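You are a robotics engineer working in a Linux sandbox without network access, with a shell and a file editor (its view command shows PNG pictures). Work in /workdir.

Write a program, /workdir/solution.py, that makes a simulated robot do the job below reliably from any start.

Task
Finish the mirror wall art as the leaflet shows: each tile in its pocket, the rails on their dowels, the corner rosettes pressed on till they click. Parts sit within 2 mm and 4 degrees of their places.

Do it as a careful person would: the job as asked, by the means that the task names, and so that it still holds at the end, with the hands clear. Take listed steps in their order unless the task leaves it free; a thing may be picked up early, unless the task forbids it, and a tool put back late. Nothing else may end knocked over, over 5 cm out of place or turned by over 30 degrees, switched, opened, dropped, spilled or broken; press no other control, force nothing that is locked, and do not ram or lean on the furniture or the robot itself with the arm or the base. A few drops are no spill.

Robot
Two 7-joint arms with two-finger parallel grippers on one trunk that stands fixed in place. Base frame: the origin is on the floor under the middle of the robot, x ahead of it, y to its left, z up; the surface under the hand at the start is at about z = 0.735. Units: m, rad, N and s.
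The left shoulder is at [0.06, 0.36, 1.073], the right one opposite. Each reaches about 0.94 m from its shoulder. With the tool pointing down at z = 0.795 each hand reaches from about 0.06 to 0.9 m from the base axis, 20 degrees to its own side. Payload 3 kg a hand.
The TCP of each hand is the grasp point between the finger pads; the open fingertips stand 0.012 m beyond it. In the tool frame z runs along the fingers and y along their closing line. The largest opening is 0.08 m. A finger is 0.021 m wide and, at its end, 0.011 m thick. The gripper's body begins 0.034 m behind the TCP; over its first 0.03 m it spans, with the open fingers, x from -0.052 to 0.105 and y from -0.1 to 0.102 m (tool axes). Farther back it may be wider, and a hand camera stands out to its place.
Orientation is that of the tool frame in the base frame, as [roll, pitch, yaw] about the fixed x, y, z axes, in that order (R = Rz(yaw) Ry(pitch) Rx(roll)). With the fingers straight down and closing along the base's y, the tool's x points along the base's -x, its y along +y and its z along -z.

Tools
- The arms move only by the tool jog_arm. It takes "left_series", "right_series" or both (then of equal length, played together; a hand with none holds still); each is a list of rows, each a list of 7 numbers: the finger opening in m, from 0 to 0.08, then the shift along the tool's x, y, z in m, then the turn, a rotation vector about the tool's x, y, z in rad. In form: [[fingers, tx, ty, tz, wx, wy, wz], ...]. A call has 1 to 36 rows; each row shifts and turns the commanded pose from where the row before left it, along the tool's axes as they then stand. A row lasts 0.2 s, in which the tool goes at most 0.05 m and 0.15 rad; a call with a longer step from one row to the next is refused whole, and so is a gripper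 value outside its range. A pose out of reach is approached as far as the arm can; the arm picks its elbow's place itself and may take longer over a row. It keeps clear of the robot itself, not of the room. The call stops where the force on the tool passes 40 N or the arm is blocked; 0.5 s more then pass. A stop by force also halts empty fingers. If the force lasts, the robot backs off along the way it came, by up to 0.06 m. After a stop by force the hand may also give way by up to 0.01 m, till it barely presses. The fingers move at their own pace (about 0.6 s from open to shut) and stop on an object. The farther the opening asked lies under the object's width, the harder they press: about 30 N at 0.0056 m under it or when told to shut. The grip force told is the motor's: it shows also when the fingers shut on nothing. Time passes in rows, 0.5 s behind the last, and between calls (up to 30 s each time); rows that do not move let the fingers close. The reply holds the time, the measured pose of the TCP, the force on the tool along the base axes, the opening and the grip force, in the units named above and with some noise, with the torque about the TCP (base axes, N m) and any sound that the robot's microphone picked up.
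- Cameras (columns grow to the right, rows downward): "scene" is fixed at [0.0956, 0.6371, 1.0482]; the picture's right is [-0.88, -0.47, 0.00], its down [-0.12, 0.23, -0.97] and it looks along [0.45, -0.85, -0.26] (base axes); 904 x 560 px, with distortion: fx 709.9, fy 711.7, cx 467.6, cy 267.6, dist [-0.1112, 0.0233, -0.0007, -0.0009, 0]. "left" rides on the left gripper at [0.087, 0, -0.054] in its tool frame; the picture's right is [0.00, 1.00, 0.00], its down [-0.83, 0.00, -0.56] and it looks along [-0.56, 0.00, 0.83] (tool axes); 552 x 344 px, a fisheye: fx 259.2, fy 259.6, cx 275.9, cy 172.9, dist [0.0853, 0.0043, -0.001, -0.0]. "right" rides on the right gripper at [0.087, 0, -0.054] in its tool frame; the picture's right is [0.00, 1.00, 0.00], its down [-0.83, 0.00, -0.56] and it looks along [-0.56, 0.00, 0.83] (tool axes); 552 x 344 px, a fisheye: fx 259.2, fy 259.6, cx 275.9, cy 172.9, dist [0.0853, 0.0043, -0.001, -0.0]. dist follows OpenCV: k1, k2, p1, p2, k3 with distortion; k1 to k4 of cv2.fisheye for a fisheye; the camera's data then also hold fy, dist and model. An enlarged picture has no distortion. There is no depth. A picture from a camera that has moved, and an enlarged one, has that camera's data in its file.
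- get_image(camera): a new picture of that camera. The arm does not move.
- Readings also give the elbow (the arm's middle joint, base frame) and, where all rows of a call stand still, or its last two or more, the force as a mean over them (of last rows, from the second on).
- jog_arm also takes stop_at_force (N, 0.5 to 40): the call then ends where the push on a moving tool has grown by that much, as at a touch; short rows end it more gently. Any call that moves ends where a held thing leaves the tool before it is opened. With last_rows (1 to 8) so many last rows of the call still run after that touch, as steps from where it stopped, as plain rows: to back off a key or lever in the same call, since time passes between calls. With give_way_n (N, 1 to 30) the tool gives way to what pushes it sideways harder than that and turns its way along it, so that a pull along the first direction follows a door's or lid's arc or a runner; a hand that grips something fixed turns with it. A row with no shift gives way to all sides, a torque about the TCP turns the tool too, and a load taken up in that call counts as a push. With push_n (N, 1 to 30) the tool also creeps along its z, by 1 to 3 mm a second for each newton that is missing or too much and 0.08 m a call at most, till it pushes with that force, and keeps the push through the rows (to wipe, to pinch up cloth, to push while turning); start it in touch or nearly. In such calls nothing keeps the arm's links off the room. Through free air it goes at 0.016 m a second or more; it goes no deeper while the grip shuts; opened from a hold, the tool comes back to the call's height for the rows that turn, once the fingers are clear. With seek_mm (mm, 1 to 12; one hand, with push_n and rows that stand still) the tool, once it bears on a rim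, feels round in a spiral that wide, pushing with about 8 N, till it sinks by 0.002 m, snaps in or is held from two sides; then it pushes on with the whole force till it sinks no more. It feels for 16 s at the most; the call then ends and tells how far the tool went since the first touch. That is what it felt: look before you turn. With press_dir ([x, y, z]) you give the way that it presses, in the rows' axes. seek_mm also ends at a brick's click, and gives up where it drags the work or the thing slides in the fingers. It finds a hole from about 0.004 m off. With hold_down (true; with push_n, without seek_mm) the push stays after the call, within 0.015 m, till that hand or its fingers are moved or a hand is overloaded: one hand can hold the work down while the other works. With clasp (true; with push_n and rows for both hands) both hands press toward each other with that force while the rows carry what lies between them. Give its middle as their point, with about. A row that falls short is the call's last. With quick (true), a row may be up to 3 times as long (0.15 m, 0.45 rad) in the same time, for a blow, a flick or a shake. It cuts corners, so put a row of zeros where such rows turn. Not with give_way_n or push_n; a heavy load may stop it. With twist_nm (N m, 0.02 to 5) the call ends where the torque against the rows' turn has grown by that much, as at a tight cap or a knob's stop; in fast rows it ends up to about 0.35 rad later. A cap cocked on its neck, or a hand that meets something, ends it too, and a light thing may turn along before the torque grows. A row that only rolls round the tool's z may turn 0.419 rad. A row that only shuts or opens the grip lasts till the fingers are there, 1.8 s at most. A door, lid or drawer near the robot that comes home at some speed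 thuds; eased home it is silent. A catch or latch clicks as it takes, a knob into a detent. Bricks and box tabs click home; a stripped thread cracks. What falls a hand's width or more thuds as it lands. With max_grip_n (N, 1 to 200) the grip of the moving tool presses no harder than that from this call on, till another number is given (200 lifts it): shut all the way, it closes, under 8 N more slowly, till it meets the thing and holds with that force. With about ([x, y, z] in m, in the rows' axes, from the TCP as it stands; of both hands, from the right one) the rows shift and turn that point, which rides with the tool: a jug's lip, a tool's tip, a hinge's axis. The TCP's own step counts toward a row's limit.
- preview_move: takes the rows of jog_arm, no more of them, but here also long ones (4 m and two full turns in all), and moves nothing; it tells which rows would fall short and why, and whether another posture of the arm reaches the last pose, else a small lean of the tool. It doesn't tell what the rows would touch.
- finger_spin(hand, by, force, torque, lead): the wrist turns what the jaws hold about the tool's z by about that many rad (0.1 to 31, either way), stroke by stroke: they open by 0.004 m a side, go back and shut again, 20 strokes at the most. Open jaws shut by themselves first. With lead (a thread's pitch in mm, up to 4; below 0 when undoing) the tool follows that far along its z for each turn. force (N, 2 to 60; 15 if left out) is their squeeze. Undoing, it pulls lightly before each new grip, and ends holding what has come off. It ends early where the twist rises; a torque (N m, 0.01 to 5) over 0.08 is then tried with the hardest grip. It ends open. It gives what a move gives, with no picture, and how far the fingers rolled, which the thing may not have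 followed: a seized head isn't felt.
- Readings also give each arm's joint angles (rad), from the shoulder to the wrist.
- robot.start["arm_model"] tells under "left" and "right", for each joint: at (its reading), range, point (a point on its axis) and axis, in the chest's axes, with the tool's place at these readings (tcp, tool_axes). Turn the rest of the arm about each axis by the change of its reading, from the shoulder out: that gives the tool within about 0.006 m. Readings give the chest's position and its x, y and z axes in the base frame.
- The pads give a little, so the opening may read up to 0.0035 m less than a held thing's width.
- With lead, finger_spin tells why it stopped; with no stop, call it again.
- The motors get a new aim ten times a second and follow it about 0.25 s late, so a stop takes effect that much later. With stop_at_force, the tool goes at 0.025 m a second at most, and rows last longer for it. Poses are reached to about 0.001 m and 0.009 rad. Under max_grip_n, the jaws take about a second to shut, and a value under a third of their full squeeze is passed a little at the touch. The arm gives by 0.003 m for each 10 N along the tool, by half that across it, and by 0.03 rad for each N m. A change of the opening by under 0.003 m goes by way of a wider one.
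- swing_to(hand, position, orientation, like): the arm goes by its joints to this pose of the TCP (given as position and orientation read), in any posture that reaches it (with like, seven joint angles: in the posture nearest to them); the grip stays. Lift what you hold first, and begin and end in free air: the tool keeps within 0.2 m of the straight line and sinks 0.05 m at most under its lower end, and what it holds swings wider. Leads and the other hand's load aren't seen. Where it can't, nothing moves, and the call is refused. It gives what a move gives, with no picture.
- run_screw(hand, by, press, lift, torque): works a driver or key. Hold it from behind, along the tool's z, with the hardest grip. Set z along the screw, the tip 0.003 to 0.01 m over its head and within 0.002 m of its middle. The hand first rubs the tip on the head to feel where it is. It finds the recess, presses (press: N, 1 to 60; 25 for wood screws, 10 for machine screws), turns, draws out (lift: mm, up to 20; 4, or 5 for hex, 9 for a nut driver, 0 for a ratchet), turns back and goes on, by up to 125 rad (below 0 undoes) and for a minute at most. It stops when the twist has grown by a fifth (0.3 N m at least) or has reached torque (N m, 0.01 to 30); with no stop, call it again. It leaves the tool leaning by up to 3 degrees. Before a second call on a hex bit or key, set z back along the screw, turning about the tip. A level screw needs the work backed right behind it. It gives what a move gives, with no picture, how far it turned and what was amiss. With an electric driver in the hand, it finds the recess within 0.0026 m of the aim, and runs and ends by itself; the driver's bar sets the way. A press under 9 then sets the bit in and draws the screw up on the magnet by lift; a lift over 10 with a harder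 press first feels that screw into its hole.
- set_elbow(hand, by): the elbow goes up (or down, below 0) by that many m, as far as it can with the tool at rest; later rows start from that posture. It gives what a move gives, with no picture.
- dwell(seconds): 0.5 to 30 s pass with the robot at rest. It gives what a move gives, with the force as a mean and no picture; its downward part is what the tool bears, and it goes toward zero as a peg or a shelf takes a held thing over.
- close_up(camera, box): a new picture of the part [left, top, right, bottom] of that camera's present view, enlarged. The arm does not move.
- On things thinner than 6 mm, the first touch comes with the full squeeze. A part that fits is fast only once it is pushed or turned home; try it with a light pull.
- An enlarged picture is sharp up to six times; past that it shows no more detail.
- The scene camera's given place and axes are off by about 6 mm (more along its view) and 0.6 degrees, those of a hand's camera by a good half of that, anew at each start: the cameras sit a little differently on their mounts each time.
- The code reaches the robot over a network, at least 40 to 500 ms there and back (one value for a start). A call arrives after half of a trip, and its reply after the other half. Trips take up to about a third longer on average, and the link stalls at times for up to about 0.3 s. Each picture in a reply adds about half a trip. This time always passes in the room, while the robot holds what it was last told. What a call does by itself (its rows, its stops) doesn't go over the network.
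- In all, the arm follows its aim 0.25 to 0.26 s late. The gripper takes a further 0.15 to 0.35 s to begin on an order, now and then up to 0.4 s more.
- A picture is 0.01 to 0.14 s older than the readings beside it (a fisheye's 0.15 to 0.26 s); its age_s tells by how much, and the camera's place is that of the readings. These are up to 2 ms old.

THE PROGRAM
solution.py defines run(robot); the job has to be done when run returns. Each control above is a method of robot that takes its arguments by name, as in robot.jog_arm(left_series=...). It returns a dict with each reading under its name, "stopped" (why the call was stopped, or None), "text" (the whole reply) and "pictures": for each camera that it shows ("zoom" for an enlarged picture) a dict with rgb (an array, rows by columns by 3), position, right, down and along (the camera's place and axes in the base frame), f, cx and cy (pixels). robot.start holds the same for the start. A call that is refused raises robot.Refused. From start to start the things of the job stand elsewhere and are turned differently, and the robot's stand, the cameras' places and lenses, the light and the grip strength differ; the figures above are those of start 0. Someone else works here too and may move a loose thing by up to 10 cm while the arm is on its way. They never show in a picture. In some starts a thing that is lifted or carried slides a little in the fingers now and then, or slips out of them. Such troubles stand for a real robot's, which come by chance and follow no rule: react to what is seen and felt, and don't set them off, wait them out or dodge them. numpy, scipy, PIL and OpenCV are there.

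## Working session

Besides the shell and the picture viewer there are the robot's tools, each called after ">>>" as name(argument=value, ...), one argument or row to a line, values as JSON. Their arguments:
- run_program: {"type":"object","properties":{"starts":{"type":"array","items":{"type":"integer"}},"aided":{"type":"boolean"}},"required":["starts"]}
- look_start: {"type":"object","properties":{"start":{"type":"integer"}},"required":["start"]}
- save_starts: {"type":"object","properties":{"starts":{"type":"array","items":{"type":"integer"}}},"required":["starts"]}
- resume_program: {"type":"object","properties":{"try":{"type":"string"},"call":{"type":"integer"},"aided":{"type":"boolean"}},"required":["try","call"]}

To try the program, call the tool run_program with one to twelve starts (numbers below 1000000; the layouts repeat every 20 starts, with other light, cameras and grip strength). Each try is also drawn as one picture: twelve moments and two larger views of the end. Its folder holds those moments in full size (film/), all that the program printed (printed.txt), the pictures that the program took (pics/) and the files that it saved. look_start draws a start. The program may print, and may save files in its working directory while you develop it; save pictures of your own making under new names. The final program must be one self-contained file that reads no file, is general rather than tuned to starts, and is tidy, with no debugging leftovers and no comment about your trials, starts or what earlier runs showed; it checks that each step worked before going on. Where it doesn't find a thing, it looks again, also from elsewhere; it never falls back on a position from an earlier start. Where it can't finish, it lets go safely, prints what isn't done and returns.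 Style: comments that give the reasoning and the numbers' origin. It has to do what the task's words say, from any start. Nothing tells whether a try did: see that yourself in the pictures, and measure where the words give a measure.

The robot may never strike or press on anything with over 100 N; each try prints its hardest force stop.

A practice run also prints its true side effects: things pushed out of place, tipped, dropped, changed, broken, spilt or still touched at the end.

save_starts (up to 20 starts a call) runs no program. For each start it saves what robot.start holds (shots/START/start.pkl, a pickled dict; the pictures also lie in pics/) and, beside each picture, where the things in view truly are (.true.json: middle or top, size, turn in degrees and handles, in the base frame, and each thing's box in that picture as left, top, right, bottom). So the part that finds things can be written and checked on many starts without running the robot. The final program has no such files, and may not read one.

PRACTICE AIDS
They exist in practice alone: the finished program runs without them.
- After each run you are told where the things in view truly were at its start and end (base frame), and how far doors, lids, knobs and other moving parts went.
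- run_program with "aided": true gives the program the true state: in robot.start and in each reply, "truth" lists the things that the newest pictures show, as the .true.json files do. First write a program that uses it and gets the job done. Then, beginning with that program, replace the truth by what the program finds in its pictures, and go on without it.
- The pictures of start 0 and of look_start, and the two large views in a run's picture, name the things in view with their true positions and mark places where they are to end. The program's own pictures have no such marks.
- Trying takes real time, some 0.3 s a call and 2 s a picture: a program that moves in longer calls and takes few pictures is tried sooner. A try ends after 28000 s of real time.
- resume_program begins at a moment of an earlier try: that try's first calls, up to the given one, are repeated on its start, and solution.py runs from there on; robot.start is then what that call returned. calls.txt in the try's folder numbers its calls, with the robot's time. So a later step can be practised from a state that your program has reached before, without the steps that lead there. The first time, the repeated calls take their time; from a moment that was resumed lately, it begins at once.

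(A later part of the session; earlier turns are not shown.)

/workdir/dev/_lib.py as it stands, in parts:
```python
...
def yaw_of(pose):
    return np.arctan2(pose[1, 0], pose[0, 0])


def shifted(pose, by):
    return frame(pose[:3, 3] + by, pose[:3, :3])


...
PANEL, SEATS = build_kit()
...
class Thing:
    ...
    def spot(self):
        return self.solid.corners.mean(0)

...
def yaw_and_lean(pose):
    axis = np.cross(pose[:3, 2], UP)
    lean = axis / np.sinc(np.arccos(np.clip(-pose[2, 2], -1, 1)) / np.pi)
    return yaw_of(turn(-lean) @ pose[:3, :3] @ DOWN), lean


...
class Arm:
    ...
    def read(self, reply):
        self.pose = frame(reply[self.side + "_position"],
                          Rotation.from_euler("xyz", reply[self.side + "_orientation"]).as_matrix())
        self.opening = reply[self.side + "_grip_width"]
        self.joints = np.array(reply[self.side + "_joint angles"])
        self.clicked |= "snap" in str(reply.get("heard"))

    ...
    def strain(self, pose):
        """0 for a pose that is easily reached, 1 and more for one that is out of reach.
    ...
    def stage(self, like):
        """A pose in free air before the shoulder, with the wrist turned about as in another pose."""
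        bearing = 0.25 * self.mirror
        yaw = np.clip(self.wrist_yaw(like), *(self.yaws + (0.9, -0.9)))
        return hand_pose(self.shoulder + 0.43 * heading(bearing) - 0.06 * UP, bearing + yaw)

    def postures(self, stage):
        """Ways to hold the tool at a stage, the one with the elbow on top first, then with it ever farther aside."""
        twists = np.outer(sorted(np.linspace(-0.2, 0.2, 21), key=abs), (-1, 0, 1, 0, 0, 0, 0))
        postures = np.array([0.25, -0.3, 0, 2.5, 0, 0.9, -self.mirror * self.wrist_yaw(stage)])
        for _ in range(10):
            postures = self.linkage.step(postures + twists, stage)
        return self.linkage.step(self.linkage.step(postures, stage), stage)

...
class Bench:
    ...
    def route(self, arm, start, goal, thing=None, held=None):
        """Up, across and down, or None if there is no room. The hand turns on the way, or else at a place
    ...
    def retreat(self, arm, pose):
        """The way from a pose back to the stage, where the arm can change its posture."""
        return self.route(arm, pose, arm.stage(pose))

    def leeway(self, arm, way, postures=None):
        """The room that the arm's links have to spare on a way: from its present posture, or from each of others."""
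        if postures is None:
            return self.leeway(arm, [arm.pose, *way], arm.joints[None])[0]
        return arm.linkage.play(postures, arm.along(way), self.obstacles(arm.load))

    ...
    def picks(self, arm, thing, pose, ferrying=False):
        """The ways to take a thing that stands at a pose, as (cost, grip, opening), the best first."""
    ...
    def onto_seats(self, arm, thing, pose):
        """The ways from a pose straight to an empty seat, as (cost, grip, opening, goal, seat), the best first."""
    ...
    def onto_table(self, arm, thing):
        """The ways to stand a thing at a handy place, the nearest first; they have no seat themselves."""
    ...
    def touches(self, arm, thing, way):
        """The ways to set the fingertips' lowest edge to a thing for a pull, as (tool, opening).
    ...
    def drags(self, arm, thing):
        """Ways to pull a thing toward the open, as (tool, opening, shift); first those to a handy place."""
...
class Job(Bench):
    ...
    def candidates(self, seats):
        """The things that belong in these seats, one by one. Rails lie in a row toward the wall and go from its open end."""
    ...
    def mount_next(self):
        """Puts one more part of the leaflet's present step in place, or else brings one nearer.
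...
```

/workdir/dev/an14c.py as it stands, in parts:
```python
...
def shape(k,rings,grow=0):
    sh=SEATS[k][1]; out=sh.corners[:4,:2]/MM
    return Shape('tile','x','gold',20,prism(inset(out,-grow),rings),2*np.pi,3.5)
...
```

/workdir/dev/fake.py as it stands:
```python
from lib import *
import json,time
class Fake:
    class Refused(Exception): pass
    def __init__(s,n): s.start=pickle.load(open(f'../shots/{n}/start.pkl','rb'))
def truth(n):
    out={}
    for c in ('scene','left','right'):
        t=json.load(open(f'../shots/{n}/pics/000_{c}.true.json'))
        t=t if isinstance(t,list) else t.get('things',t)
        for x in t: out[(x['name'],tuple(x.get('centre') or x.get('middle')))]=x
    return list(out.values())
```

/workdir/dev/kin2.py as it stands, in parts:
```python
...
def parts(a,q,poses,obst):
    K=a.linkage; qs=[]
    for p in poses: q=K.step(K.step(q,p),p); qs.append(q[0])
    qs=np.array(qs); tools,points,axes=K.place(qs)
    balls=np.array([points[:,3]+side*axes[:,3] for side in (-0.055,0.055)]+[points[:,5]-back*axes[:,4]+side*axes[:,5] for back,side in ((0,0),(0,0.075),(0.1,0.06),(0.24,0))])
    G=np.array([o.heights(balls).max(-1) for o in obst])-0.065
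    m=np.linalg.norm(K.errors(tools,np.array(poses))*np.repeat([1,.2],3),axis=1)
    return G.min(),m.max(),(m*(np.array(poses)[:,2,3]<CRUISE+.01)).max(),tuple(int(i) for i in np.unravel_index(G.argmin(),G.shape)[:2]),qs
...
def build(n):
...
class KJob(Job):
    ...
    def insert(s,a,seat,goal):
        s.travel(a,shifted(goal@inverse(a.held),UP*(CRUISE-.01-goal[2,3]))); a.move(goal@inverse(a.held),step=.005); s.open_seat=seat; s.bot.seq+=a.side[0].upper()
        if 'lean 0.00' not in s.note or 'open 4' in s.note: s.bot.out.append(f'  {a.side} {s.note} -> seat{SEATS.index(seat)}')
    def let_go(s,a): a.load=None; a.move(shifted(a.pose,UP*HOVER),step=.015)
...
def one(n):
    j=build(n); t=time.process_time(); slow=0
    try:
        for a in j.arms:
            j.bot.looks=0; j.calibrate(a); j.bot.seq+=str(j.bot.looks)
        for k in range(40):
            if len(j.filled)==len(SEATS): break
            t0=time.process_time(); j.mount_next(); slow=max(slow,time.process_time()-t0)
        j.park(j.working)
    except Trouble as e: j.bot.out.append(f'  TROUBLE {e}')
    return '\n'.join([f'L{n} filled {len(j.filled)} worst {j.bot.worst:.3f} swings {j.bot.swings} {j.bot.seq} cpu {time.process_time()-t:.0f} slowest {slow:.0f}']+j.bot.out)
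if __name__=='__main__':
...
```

```bash
cd /workdir/dev
python3 - <<'E'
s=open('kin2.py').read()
s=s.replace("points[:,5]-back*axes[:,4]","points[:,5]-back*K.forward*axes[:,4]")
s=s.replace("slowest {slow:.0f}']+j.bot.out)","slowest {slow:.0f}']+(j.bot.out if len(j.bot.out)<11 else j.bot.out[:6]+['  ...%d'%len(j.bot.out)]+j.bot.out[-4:]))")
s=s.replace("if 'lean 0.00' not in s.note or 'open 4' in s.note:","if 'lean 0.50' in s.note or 'open 4' in s.note:")
open('kin2.py','w').write(s)
E
cat > an35.py <<'E'
from kin2 import *
n=int(sys.argv[1]); j=build(n)
try:
    for k in range(40):
        if len(j.filled)<18: j.mount_next()
except Trouble as e: print(e)
print('\n'.join(j.bot.out[-3:]))
empty=[s for s in SEATS if s not in j.filled]
for t in j.candidates([s for s in empty if s.step==empty[0].step]):
    print(t.shape.name,t.spot.round(3),np.degrees(yaw_of(t.pose)).round())
    for a in j.arms:
        dr=list(itertools.islice(j.drags(a,t),30))
        print(a.side,'picks',len(j.picks(a,t,t.pose)),len(j.picks(a,t,t.pose,True)),'seats',len(j.onto_seats(a,t,t.pose)),'table',len(list(itertools.islice(j.onto_table(a,t),5))),'touch',[len(list(j.touches(a,t,w))) for w in (yaw_of(t.pose)+np.radians([90,30,150,-90,-30,-150]))],'drags',len(dr))
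        for tool,op,sh in dr[:3]:
            st=a.stage(tool); r=j.route(a,st,tool); b=j.retreat(a,shifted(tool,sh))
            print('   ',round(a.strain(tool),2),yaw_and_lean(tool)[0].round(2),np.linalg.norm(yaw_and_lean(tool)[1]).round(2),sh.round(3),'route',bool(r),bool(b), r and j.leeway(a,[st,*r],a.postures(st)).max().round(3),r and b and j.leeway(a,[st,*r,shifted(tool,sh),*b],a.postures(st)).max().round(3))
print([(t.shape and t.shape.name,t.spot[:2].round(3).tolist()) for t in j.things if t.shape][:8])
E
export OMP_NUM_THREADS=1 OPENBLAS_NUM_THREADS=1; (python3 an35.py 8; python3 an35.py 4) > a8.txt & python3 an35.py 14 | cut -c1-250; python3 an35.py 18 | cut -c1-250; wait; cut -c1-250 a8.txt
```

```text
no part for step 5 is within reach
  DRAG right short rail [ 0.359 -0.517] wall 74 hook lean 0.30 shift [-19.  98.]
  raise elbow
  !! right gap -0.081@(0, 3) miss 0.565 low 0.000 hand 0.020 from [ 0.34 -0.44  0.81] to [ 0.48 -0.25  1.01] q [-2.4  0.   2.9  2.6  2.9 -0.6 -1.5] load None
short rail [ 0.228 -0.433  0.746] -91.0
right picks 0 0 seats 0 table 0 touch [12, 13, 13, 0, 0, 0] drags 4
    0.79 3.12 0.5 [ 0.1   -0.002  0.   ] route True True -0.031 -0.031
    0.79 3.12 0.5 [ 0.075 -0.001  0.   ] route True True -0.031 -0.031
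    0.79 3.12 0.5 [ 0.05  -0.001  0.   ] route True True -0.031 -0.031
left picks 0 0 seats 0 table 0 touch [0, 3, 3, 0, 0, 0] drags 0
[('rosette', [0.545, -0.169]), ('rosette', [0.575, -0.399]), ('rosette', [0.574, -0.108]), ('short rail', [0.228, -0.433]), ('rosette', [0.575, 0.01])]
no part for step 5 is within reach
  DRAG left silver tile 45 x 24 [0.626 0.147] wall 786 press lean 0.20 shift [-38. -92.]
  right long rail [ 0.38 -0.47] lean 0.50 open 12 -> seat11
  DRAG right short rail [ 0.323 -0.54 ] wall 100 hook lean 0.30 shift [26. 97.]
short rail [ 0.376 -0.622  0.746] 177.0
right picks 0 0 seats 0 table 0 touch [0, 0, 0, 0, 2, 2] drags 1
    0.71 -1.63 0.85 [-0.063  0.041  0.   ] route True True 0.012 -0.275
left picks 0 0 seats 0 table 0 touch [0, 0, 0, 0, 0, 0] drags 0
[('rosette', [0.544, -0.332]), ('rosette', [0.576, -0.079]), ('rosette', [0.504, -0.564]), ('rosette', [0.306, -0.012]), ('short rail', [0.376, -0.622])]
no part for step 3 is within reach
  DRAG left silver tile 57 x 20 [0.86  0.022] wall 711 press lean 0.70 shift [-19. -46.]
silver tile 57 x 20 [ 0.841 -0.024  0.742] -170.0
right picks 0 0 seats 0 table 0 touch [0, 0, 0, 0, 0, 0] drags 0
left picks 0 0 seats 0 table 0 touch [2, 2, 4, 0, 2, 0] drags 0
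[('black tile 55 x 24', [0.526, 0.177]), ('gold tile 58 x 24', [0.531, 0.091]), ('silver tile 45 x 24', [0.565, -0.076]), ('long rail', [0.625, -0.475]), ('rosette', [0.661, -0.1]), ('long rail', [0.632, -0.53]), ('short rail', [0.635, -0.579]), ('ro
no part for step 3 is within reach

gold tile 47 x 20 [0.608 0.153 0.742] 65.0
right picks 0 0 seats 0 table 0 touch [0, 2, 0, 0, 1, 0] drags 0
left picks 0 0 seats 0 table 0 touch [0, 0, 0, 0, 0, 0] drags 0
[('black tile 55 x 24', [0.507, 0.153]), ('rosette', [0.518, -0.191]), ('long rail', [0.361, -0.435]), ('silver tile 45 x 24', [0.427, 0.164]), ('gold tile 47 x 20', [0.608, 0.153]), ('rosette', [0.578, -0.105]), ('rosette', [0.616, -0.418]), ('long 
```

```bash
cd /workdir; ls; wc -l src/*
```

```text
dev
pics
runs
shots
solution.py
src
src_ctx5
src_ctx6
start0
  146 src/a_geom.py
  101 src/b_kit.py
  210 src/c_vision.py
  243 src/d_survey.py
  283 src/e_arm.py
  213 src/f_plan.py
  459 src/g_job.py
 1655 total
```

```bash
cd /workdir; cat src/e_arm.py
```

```text
# ---------------------------------------------------------------- the arms

OPEN, TIP = 0.08, 12 * MM                          # widest opening; fingertips beyond the TCP
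CRUISE = TABLE + 0.06                              # what is carried clears a rosette on the panel by 13 mm
DOWN = np.diag([-1.0, 1.0, -1.0])                  # fingers down, camera toward the robot
# The hand in the tool's frame, from the robot's description and the pictures of it.
HAND = [block((-0.028, 0.028), ys, (-0.105, -0.034)) for ys in ((-0.104, 0), (0, 0.104))] + [
    block((-0.052, 0), (-0.019, 0.019), (-0.08, -0.037)),                       # box opposite the camera
    Solid([(x, y, z) for y in (-0.016, 0.016)                                   # camera and its bracket
           for x, z in ((0.106, -0.066), (0.091, -0.046), (0.084, -0.081), (0.02, -0.055), (0.02, -0.105))]),
    block((-0.044, 0.044), (-0.09, 0.044), (-0.16, -0.105)),                    # flange
    column(ring(circle(0.07, 8), 0), -0.28, -0.16),                             # wrist
]


class Trouble(Exception):
    """A step did not go as planned, so the table has to be looked at anew."""


def hand_solids(tool, opening):
    return [solid.at(tool) for solid in HAND + finger_solids(opening)]


def hand_pose(position, yaw, lean=(0, 0, 0)):
    """The tool pointing down, turned by yaw, then leaned by a level rotation vector."""
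    return frame(position, turn(lean) @ turn(UP * yaw) @ DOWN)


def toward(bearing, angle):
    """The lean that points the fingers along a bearing."""
    return np.cross(heading(bearing), UP) * angle


def yaw_and_lean(pose):
    axis = np.cross(pose[:3, 2], UP)
    lean = axis / np.sinc(np.arccos(np.clip(-pose[2, 2], -1, 1)) / np.pi)
    return yaw_of(turn(-lean) @ pose[:3, :3] @ DOWN), lean


def camera_pose(target, distance, yaw, pitch):
    """The tool's pose at which its camera looks at a point from a distance; at pitch 0.6, straight down."""
    pose = hand_pose((0, 0, 0), yaw, toward(yaw + np.pi, pitch))
    return shifted(pose, target - carry(pose @ MOUNT, (0, 0, distance)))


def clearance(solids, obstacles, enough):
    """The least gap between two sets of solids, counted up to enough."""
    least, (lows, highs) = enough, np.array([other.box for other in obstacles]).swapaxes(0, 1)
    for solid in solids:
        for near in np.flatnonzero(np.maximum(lows - solid.box[1], solid.box[0] - highs).max(1) < least):
            least = min(least, solid.gap(obstacles[near]))
    return least


class Linkage:
    """An arm's joints by the robot's description, to foresee where the elbow goes. It takes many postures at once."""

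    def __init__(self, model, chest):
        self.points, self.axes, self.angles = np.add(model["point"], chest), np.array(model["axis"]), model["at"]
        self.lows, self.highs = np.transpose(model["range"])
        self.forward = np.sign((self.points[5] - self.points[3]) @ self.axes[4])       # the forearm's axis, toward the hand
        self.tool = frame(np.add(model["tcp"], chest), turn(turn_of(np.transpose(model["tool_axes"]))))

    def place(self, postures):
        """The tool's poses, and each joint's point and axis."""
        moves = np.tile(np.eye(4), (len(postures), 7, 1, 1))
        turns, shifts = moves[..., :3, :3], moves[..., :3, 3]
        turns[:] = turn(((postures - self.angles)[..., None] * self.axes).reshape(-1, 3)).reshape(turns.shape)
        shifts[:] = self.points - np.einsum("njab,jb->nja", turns, self.points)
        for joint in range(1, 7):
            moves[:, joint] = moves[:, joint - 1] @ moves[:, joint]
        points, axes = np.einsum("njab,sjb->snja", turns, [self.points, self.axes])
        return moves[:, -1] @ self.tool, points + shifts, axes

    @staticmethod
    def errors(tools, goals):
        turns = Rotation.from_matrix(goals[..., :3, :3] @ tools[:, :3, :3].swapaxes(1, 2))
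        return np.c_[goals[..., :3, 3] - tools[:, :3, 3], turns.as_rotvec()]

    def step(self, postures, goal):
        """The robot makes the least change of its joints; one that is at its limit leaves the work to the others."""
        tools, points, axes = self.place(postures)
        errors = self.errors(tools, goal)
        gains = np.concatenate([np.cross(axes, tools[:, None, :3, 3] - points), axes], -1)
        change, free = np.zeros(postures.shape), np.ones(postures.shape, bool)
        for _ in range(2):
            used, rest = gains * free[..., None], errors - np.einsum("njk,nj->nk", gains, change * ~free)
            solved = used @ np.linalg.solve(used.swapaxes(1, 2) @ used + 1e-4 * np.eye(6), rest[..., None])
            wanted = postures + change * ~free + solved[..., 0]
            change, free = wanted.clip(self.lows, self.highs) - postures, (self.lows < wanted) & (wanted < self.highs)
        return postures + change

    def play(self, postures, poses, obstacles):
        """Leads the arm along poses from each of the postures; returns the least room that each has to spare.

        The links count as balls of 0.055 m radius: two at the elbow, and four along the forearm, which
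        passes beside the wrist. They are to keep 0.01 m off things. A twisted upper arm and a joint near
        its limit count as little room, and a tool that falls short as none.
        """
        count, passed = len(postures), []
        for pose in poses:
            postures = self.step(self.step(postures, pose), pose)
            passed.append(postures)
        postures = np.concatenate(passed)
        tools, points, axes = self.place(postures)
        balls = np.array([points[:, 3] + side * axes[:, 3] for side in (-0.055, 0.055)] +
                         [points[:, 5] - back * self.forward * axes[:, 4] + side * axes[:, 5]
                          for back, side in ((0, 0), (0, 0.075), (0.1, 0.06), (0.24, 0))])
        gaps = np.min([solid.heights(balls).max(-1).min(0) for solid in obstacles], 0) - 0.065
        limits = np.minimum(postures - self.lows, self.highs - postures).min(1)
        misses = np.linalg.norm(self.errors(tools, np.repeat(poses, count, 0)) * np.repeat([1, 0.2], 3), axis=1)
        twists = np.maximum(0.015, 0.1 - 0.05 * np.abs(postures[:, 2]))
        return np.min([gaps, twists, 6 * MM + 0.15 * limits - 2 * misses], 0).reshape(-1, count).min(0)


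class Arm:
    """One arm: its newest readings, its moves, its camera, and the thing that it holds."""

    def __init__(self, robot, side):
        self.robot, self.side = robot, side
        self.linkage = Linkage(robot.start["arm_model"][side], robot.start["chest position"])
        self.shoulder = self.linkage.points[0]
        self.mirror = 1 if side == "right" else -1           # the left arm's angles are those of a mirror image
        # The last joint turns the tool about its z, which points down; this is its range as a yaw.
        self.yaws = np.sort(-self.mirror * np.array([self.linkage.lows[6], self.linkage.highs[6]]))
        self.mount, self.grip = MOUNT, OPEN
        self.load = self.held = None               # the thing in the hand, and its pose in the tool's frame
        self.clicked = False
        self.read(robot.start)
        self.lens = robot.start["pictures"][side]
        # A picture's own pose is steadier than a reading, but may sit a little off from it.
        self.offset = self.position - self.tool_of(self.lens)[:3, 3]

    def read(self, reply):
        self.pose = frame(reply[self.side + "_position"],
                          Rotation.from_euler("xyz", reply[self.side + "_orientation"]).as_matrix())
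        self.opening = reply[self.side + "_grip_width"]
        self.joints = np.array(reply[self.side + "_joint angles"])
        self.clicked |= "snap" in str(reply.get("heard"))

    @property
    def position(self):
        return self.pose[:3, 3]

    def bearing(self, point):
        return np.arctan2(*(point - self.shoulder)[1::-1])

    def wrist_yaw(self, pose):
        """The tool's yaw as the last joint has it, counted through that joint's range."""
        x, y, _ = (self.shoulder - pose[:3, 3]) @ pose[:3, :3]
        return wrap(np.arctan2(y, x) - self.yaws.mean()) + self.yaws.mean()

    def stretch(self, pose):
        """The distance from the shoulder to the point where the wrist's joints meet.

        By the arm's model that point is 0.207 m behind the TCP and 0.088 m to its side, toward the
        shoulder. The arm spans 0.213 m when folded and 0.719 m when stretched.
        """
        back = self.shoulder - carry(pose, (0, 0, -0.207))
        along = back @ pose[:3, 2]
        return np.hypot(along, np.sqrt(back @ back - along ** 2) - 0.088)

    def strain(self, pose):
        """0 for a pose that is easily reached, 1 and more for one that is out of reach.

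        The arm swings its elbow as it likes. That uses up to 0.5 rad of the last joint's range, and lets
        the hand come 0.04 m nearer than the folded arm spans. Near poses are hardest on the way down to them.
        """
        spare = np.abs(self.yaws - self.wrist_yaw(pose)).min()
        folded = self.stretch(shifted(pose, UP * max(0.0, CRUISE + 0.025 - pose[2, 3])))
        return max(0.0, (0.25 - folded) / 0.08, 1 - (0.707 - self.stretch(pose)) / 0.03, 1 - (spare - 0.1) / 0.6)

    def between(self, start, goal, step, swing):
        """Poses on the straight way to a goal, turning the way that the last joint allows."""
        (yaw, lean), (goal_yaw, goal_lean) = yaw_and_lean(start), yaw_and_lean(goal)
        by = wrap(goal_yaw - yaw)
        if abs(by) > 0.2:
            by += 2 * np.pi * np.round((self.wrist_yaw(goal) - self.wrist_yaw(start) - by) / (2 * np.pi))
        way = goal[:3, 3] - start[:3, 3]
        count = int(max(np.linalg.norm(way) / step, (abs(by) + np.linalg.norm(goal_lean - lean)) / swing)) + 1
        return [hand_pose(start[:3, 3] + way * share, yaw + by * share, lean + (goal_lean - lean) * share)
                for share in np.arange(1, count + 1) / count]

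    def along(self, way, step=0.03, swing=0.2):
        """Poses along a way, from its first one on."""
        return way[:1] + [pose for a, b in zip(way, way[1:]) for pose in self.between(a, b, step, swing)]

    def rows(self, goals, step=0.045, swing=0.14):
        """The rows that lead from the present pose through the goals."""
        poses = self.along([self.pose, *goals], step, swing)
        steps = [inverse(a) @ b for a, b in zip(poses, poses[1:])]
        return [[float(value) for value in (self.grip, *by[:3, 3], *turn_of(by))] for by in steps]

    def stage(self, like):
        """A pose in free air before the shoulder, with the wrist turned about as in another pose."""
        bearing = 0.25 * self.mirror
        yaw = np.clip(self.wrist_yaw(like), *(self.yaws + (0.9, -0.9)))
        return hand_pose(self.shoulder + 0.43 * heading(bearing) - 0.06 * UP, bearing + yaw)

    def postures(self, stage):
        """Ways to hold the tool at a stage, the one with the elbow on top first, then with it ever farther aside."""
        twists = np.outer(sorted(np.linspace(-0.2, 0.2, 21), key=abs), (-1, 0, 1, 0, 0, 0, 0))
        postures = np.array([0.25, -0.3, 0, 2.5, 0, 0.9, -self.mirror * self.wrist_yaw(stage)])
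        for _ in range(10):
            postures = self.linkage.step(postures + twists, stage)
        return self.linkage.step(self.linkage.step(postures, stage), stage)

    def can_follow(self, goals):
        """Asks the robot, which also knows where the arm would meet itself, and moves nothing for it."""
        try:
            reply = self.robot.preview_move(**{self.side + "_series": self.rows(goals, 0.3, 1.0)})
        except self.robot.Refused:
            return False
        return not reply.get(self.side + " hand would fall short")

    def heed(self, reply, may_stop=False):
        """Takes in a move's reply; returns whether it was stopped. A stop that was not asked for is trouble."""
        self.read(reply)
        if self.load and self.opening < self.load.shape.width - 6 * MM:         # the pads give 3.5 mm at most
            name, self.load = self.load.shape.name, None
            raise Trouble(f"the {name} has slipped out of the hand")
        if reply["stopped"] and not may_stop:
            raise Trouble(f"the {self.side} arm {reply['stopped']}")
        return bool(reply["stopped"])

    def jog(self, rows, **options):
        """Plays rows, 36 to a call; returns whether a touch has stopped them."""
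        return any(self.heed(self.robot.jog_arm(**{self.side + "_series": rows[first:first + 36]}, **options),
                             "stop_at_force" in options) for first in range(0, len(rows), 36))

    def move(self, *goals, step=0.045, rest=2):
        """Goes through the goals. The arm runs 0.25 s late: a row of rest keeps it from cutting a corner."""
        self.jog(self.rows([goal for goal in goals for _ in range(2)] + [goals[-1]] * (rest - 1), step))

    def lower(self, depth, force, step=1 * MM):
        """Goes straight down, slowly; returns whether a touch ended it."""
        return self.jog(self.rows([shifted(self.pose, -UP * depth)], step), stop_at_force=force)

    def settle(self, goal):
        """The arm takes its aim in steps of 1 mm and 0.009 rad, so half a diagonal of that is the best to ask for."""
        for _ in range(4):
            error = inverse(self.pose) @ goal
            if np.linalg.norm(error[:2, 3]) < 0.7 * MM and abs(error[2, 3]) < 0.8 * MM and abs(turn_of(error)[2]) < 0.006:
                return
            self.move(goal, rest=1)
        if np.linalg.norm(goal[:3, 3] - self.position) > 4 * MM:
            raise Trouble(f"the {self.side} arm falls short")

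    def raise_elbow(self):
        self.heed(self.robot.set_elbow(hand=self.side, by=0.2))

    def swing(self, stage, posture):
        angles = Rotation.from_matrix(stage[:3, :3]).as_euler("xyz")
        try:
            self.heed(self.robot.swing_to(hand=self.side, position=stage[:3, 3].tolist(), orientation=angles.tolist(),
                                          like=posture.tolist()))
        except self.robot.Refused as refusal:
            raise Trouble(f"the {self.side} arm can't change its posture ({refusal})") from None

    def fingers(self, opening):
        self.grip = float(np.clip(opening, 0, OPEN))
        self.jog(self.rows([self.pose] * 3))

    @staticmethod
    def tool_of(picture):
        axes = turn(turn_of(np.column_stack([picture[key] for key in ("right", "down", "along")])))
        return frame(picture["position"], axes) @ inverse(MOUNT)

    def look(self, points=None):
        """An enlarged picture that holds these points, or the widest that is of use."""
        lens, box = self.lens, (126, 0, 426, 290)
        if points is not None:
            seen = carry(inverse(self.pose @ self.mount), points)
            out = np.hypot(seen[:, 0], seen[:, 1]) + 1e-9
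            angle = np.arctan2(out, seen[:, 2])
            radius = angle * np.polyval([*lens["dist"][3::-1], 1], angle ** 2)
            pixels = (lens["cx"], lens["cy"]) + lens["f"] * seen[:, :2] * (radius / out)[:, None]
            size = np.array(lens["rgb"].shape[1::-1]) - 1
            box = (*(pixels.min(0) - 2).clip(0, size - 20), *(pixels.max(0) + 2).clip(20, size))
        picture = self.robot.close_up(camera=self.side, box=[int(edge) for edge in box])["pictures"]["zoom"]
        return View(picture, shifted(self.tool_of(picture), self.offset), self.mount, self.opening)
```

```bash
cd /workdir; cat src/f_plan.py
```

```text
# ---------------------------------------------------------------- planning

HOVER = 0.03                                       # the last look before a grasp is from this far above it
# Fingertips above a part's foot: as low as the panel's face and the rails allow when the part is seated.
TIPS = {"tile": 6.2 * MM, "rail": 13 * MM, "rosette": 24 * MM}
SLIDING = 0.55                                     # friction of the parts on the table, felt while dragging one


@functools.lru_cache
def grips(shape, ferrying):
    """The tool's poses in a part's frame, each with a cost. The fingers close across the parallel sides.

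    For reach the hand may lean, best with the camera's side raised. A part that is only moved on the
    table may be taken lower down.
    """
    yaws = np.arange(0, 2 * np.pi, np.pi if shape.period else np.pi / 8)
    alongs = {"tile": (5,), "rail": (12, 24, 45, 65) if ferrying else (12, 24), "rosette": ()}[shape.kind]
    leans = (0, 0.25, 0.5, -0.25, -0.5) if ferrying else (0, 0.25) if shape.kind == "tile" else (0, 0.25, 0.5)
    tips, found = 3 * MM if ferrying and shape.kind != "rosette" else TIPS[shape.kind], []
    for yaw, along, lean in itertools.product(yaws, [0, *alongs, *-np.array(alongs)], leans):
        tool = hand_pose((along * MM, 0, 0), yaw, toward(yaw + np.pi, lean))
        lowest = carry(tool, finger_solids(0)[0].corners)[:, 2].min()
        cost = 3 * abs(along) * MM / shape.radius + (3 if shape.kind == "tile" else 1) * abs(lean)
        found.append((cost, shifted(tool, UP * (tips - lowest))))
    return found


class Bench:
    """What is known of the table, and the ways to move in it. Nothing in here moves the robot."""

    def __init__(self, arms):
        self.arms = arms
        self.pillars = [column(arm.shoulder + ring(circle(0.08, 8), 0), 0, arm.shoulder[2] + 0.07) for arm in arms]
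        self.room = self.panel = None
        self.things, self.filled = [], []

    def fixtures(self):
        return [self.room.wall] + self.room.leaflets + self.pillars

    def loose(self, but=None):
        return [thing.solid for thing in self.things if thing is not but]

    def built(self):
        """The panel and the parts on it."""
        return ([solid.at(self.panel) for solid in PANEL.solids] +
                [seat.shape.hull.at(self.panel @ seat.pose) for seat in self.filled])

    def obstacles(self, but=None):
        return self.fixtures() + self.loose(but) + self.built() + [self.room.slab]

    def margin(self, solids, obstacles):
        """The room to spare, up to 4 mm. The arm is good to 1.5 mm; wall and leaflets are known to 3 mm."""
        return min(clearance(solids, self.fixtures(), 8.5 * MM) - 3 * MM, clearance(solids, obstacles, 5.5 * MM)) - 1.5 * MM

    def route(self, arm, start, goal, thing=None, held=None):
        """Up, across and down, or None if there is no room. The hand turns on the way, or else at a place
        where it can: at either end, in the open, or drawn back from between the leaflets."""
        body, obstacles = HAND + finger_solids(OPEN) + ([thing.shape.hull.at(held)] if thing else []), self.obstacles(thing)

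        def room(poses):
            return min(clearance([solid.at(pose) for solid in body], obstacles, 0.012) for pose in poses)

        ends = first, last = [shifted(pose, UP * max(0.0, CRUISE - min(solid.at(pose).box[0][2] for solid in body)))
                              for pose in (start, goal)]
        height, strain = max(first[2, 3], last[2, 3]), max(0.1, *map(arm.strain, ends))
        places = [last[:3, 3], first[:3, 3], (first + last)[:3, 3] / 2, (0.42, -0.2, height + 0.03)]
        places += [end[:3, 3] - 0.2 * heading(bearing) for end in ends if end[0, 3] > 0.5 for bearing in (0, 0.35, -0.35)]
        best, chosen, most = -np.inf, None, room(ends)
        for stops in [[]] + [[frame((*place[:2], max(height, place[2])), end[:3, :3]) for end in ends] for place in places]:
            poses = arm.along([first, *stops, last])
            spare = room(poses)
            score = spare - 0.016 * np.clip(max(map(arm.strain, poses)) - strain, 0, 0.5)
            if spare > min(4 * MM, most - 1 * MM) and score > best + 1 * MM:
                best, chosen = score, [first, *stops, last, goal]
            if best >= most:
                break
        return chosen

    def retreat(self, arm, pose):
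        """The way from a pose back to the stage, where the arm can change its posture."""
        return self.route(arm, pose, arm.stage(pose))

    def leeway(self, arm, way, postures=None):
        """The room that the arm's links have to spare on a way: from its present posture, or from each of others."""
        if postures is None:
            return self.leeway(arm, [arm.pose, *way], arm.joints[None])[0]
        return arm.linkage.play(postures, arm.along(way), self.obstacles(arm.load))

    def vantages(self, arm, target, radius, yaw=None):
        """Poses from which the camera has a thing of this size in sight, the nearest and steepest first."""
        yaw, obstacles = arm.bearing(target) if yaw is None else yaw, self.obstacles()
        for farther, (by, pitch) in itertools.product((0, 0.06, 0.14), (
                (0, 0.3), (0.6, 0.1), (-0.6, 0.1), (0, 0.0), (1.3, 0.1), (-1.3, 0.1), (0, 0.65), (0, -0.25),
                (2.2, 0.0), (0, 1.0), (1.0, 1.0))):
            pose = camera_pose(target, 0.15 + radius + farther, yaw + by, pitch)
            if arm.strain(pose) < 0.1 and clearance(hand_solids(pose, OPEN), obstacles, 0.015) >= 0.015:
                yield pose

    def picks(self, arm, thing, pose, ferrying=False):
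        """The ways to take a thing that stands at a pose, as (cost, grip, opening), the best first."""
        found, obstacles = [], self.obstacles(thing)
        for cost, grip in grips(thing.shape, ferrying):
            strain = arm.strain(pose @ grip)
            for spare in (12 * MM, 6 * MM, 4 * MM) if strain < 1 else ():
                opening = thing.shape.width + spare
                margin = self.margin(hand_solids(pose @ grip, opening), obstacles)
                if margin > 0:
                    found.append((cost + strain - (margin + spare / 3) / (4 * MM), grip, opening))
                    break
        return sorted(found, key=lambda item: item[0])

    def onto_seats(self, arm, thing, pose):
        """The ways from a pose straight to an empty seat, as (cost, grip, opening, goal, seat), the best first."""
        shape, ways, obstacles = thing.shape, [], self.loose(thing) + [self.room.slab]
        seats = [seat for seat in SEATS if seat.shape is shape and seat not in self.filled]
        for (cost, grip, opening), seat, yaw in itertools.product(
                self.picks(arm, thing, pose), seats, np.arange(0, 6.28, shape.period or np.pi / 4)):
            goal = self.panel @ seat.pose @ flat(0, 0, yaw, 0)
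            strain, turning = arm.strain(goal @ grip), abs(arm.wrist_yaw(goal @ grip) - arm.wrist_yaw(pose @ grip))
            if strain < 1:
                ways.append((cost + strain + 0.1 * turning, grip, opening, goal, seat))
        found = []
        for cost, grip, opening, goal, seat in sorted(ways, key=lambda item: item[0]):
            margin = self.margin(hand_solids(goal @ grip, shape.width + 5 * MM), obstacles)
            if margin > 0:
                found.append((cost - margin / (4 * MM), grip, opening, goal, seat))
            if len(found) >= 12:
                break
        return sorted(found, key=lambda item: item[0])

    def on_table(self, thing, pose):
        """Whether the thing would stand well within the table's edges and off everything else."""
        hull = thing.shape.hull.at(pose)
        return (self.room.has(self.room.inland, carry(pose, 0.7 * thing.shape.corners)).all() and
                clearance([hull], self.fixtures() + self.loose(thing) + self.built(), 0.012) >= 0.012)

    def handy(self, thing, pose):
        """Whether from there one of the arms takes the thing to a seat with ease."""
        return self.on_table(thing, pose) and any(max(arm.strain(pose @ grip), arm.strain(goal @ grip)) < 0.3 for arm in self.arms
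                                                  for _, grip, _, goal, _ in self.onto_seats(arm, thing, pose))

    def onto_table(self, arm, thing):
        """The ways to stand a thing at a handy place, the nearest first; they have no seat themselves."""
        picks, obstacles = self.picks(arm, thing, thing.pose, True)[:4], self.obstacles(thing)
        spots = [thing.pose[:2, 3], *itertools.product(np.arange(0.26, 0.68, 0.04), np.arange(-0.5, 0.25, 0.04))]
        yaws = yaw_of(thing.pose) + np.array([0, 1, -1, 2, -2, 3, -3, 4]) * np.pi / 4
        for spot, yaw in itertools.product(sorted(spots, key=lambda spot: apart(spot, thing.spot)), yaws) if picks else ():
            goal = flat(*spot, yaw)
            if not self.on_table(thing, goal):
                continue
            ways = [(cost, grip, opening, goal, None) for cost, grip, opening in picks if arm.strain(goal @ grip) < 0.3
                    and self.margin(hand_solids(goal @ grip, opening), obstacles) > 0]
            if ways and self.handy(thing, goal):
                yield ways[0]

    def touches(self, arm, thing, way):
        """The ways to set the fingertips' lowest edge to a thing for a pull, as (tool, opening).

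        Shut fingers press on the top, behind its middle, since the table's friction tips it forward.
        A rail is too narrow for that: it is pulled slantwise, or else open fingers hook behind it.
        """
        shape, opening = thing.shape, 0.0
        top = carry(thing.pose, UP * shape.height)
        if shape.kind == "rail":
            share = np.sin(way - yaw_of(thing.pose))
            back = yaw_of(thing.pose) - np.sign(share) * np.pi / 2
            behind = SLIDING * shape.height * abs(share) - 4.5 * MM        # the force's line stays well within the foot
            spots = [top + heading(back) * behind + thing.pose[:3, 0] * along for along in (0, 0.055, -0.055)]
            if abs(share) > 0.9:
                spots, opening = [top + heading(back) * by - UP * 7 * MM for by in (12 * MM, 9.5 * MM)], 0.03
            postures = itertools.product((0.3, 0.5, 0.7, 0.85, 0.95), (back, back + np.pi), [back])
        else:
            spots = [top - heading(way) * (4 * MM if shape.kind == "tile" else 7 * MM)]
            postures = [(lean, yaw, yaw + quarter * np.pi / 2) for lean in (0.2, 0.45, 0.7)
                        for yaw in arm.bearing(top) + np.arange(12) * np.pi / 6 for quarter in range(4)]
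        for spot, (lean, yaw, bearing) in itertools.product(spots, postures):
            tool = hand_pose((0, 0, 0), yaw, toward(bearing, lean))
            tips = carry(tool, ring(rectangle(10.5 * MM, 11 * MM), TIP))
            tool = shifted(tool, spot - tips[tips[:, 2].argsort()[:2]].mean(0))
            if self.can_pull(arm, thing, tool, opening):
                yield tool, opening

    def can_pull(self, arm, thing, tool, opening):
        """A pull is a last resort, so it may pass 2.5 mm from the wall; loose things are given 5 mm."""
        solids = hand_solids(tool, opening)
        return (arm.strain(tool) < 1 and self.margin(solids, self.obstacles(thing)) > -2 * MM and
                clearance(solids, self.loose(thing) + self.built(), 5 * MM) >= 5 * MM)

    def drags(self, arm, thing):
        """Ways to pull a thing toward the open, as (tool, opening, shift); first those to a handy place."""
        shape, pose, obstacles = thing.shape, thing.pose, self.obstacles(thing)
        inward = (0.45, -0.15, TABLE) - pose[:3, 3]
        ways = np.arange(16) * np.pi / 8
        if shape.kind == "rail":
            inward = pose[:3, 1] * (pose[:3, 1] @ inward)
            ways = yaw_of(pose) + np.radians(np.outer((1, -1), (90, 30, 150, 15, 165)).ravel())
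        pulls = sorted(itertools.product(ways, (0.1, 0.075, 0.05, 0.03)), key=lambda pull: -pull[1] * heading(pull[0]) @ inward)
        touches = functools.lru_cache(lambda way: list(self.touches(arm, thing, way)))
        for handy, (way, length) in itertools.product((True, False), pulls):
            shifts = np.outer(np.arange(length, 0.005, -0.01), heading(way))
            end = shifted(pose, shifts[0])
            if any(clearance([shape.hull.at(shifted(pose, shift))], obstacles[:-1], 0.01) < 4 * MM for shift in shifts):
                continue
            if not touches(way) or handy != self.handy(thing, end):
                continue
            if not handy and (shifts[0] @ inward <= 0 or not self.room.has(self.room.inland, end[:3, 3])):
                continue
            for tool, opening in touches(way):
                if all(self.can_pull(arm, thing, shifted(tool, shift), opening) for shift in shifts):
                    yield tool, opening, shifts[0]
                    break
```

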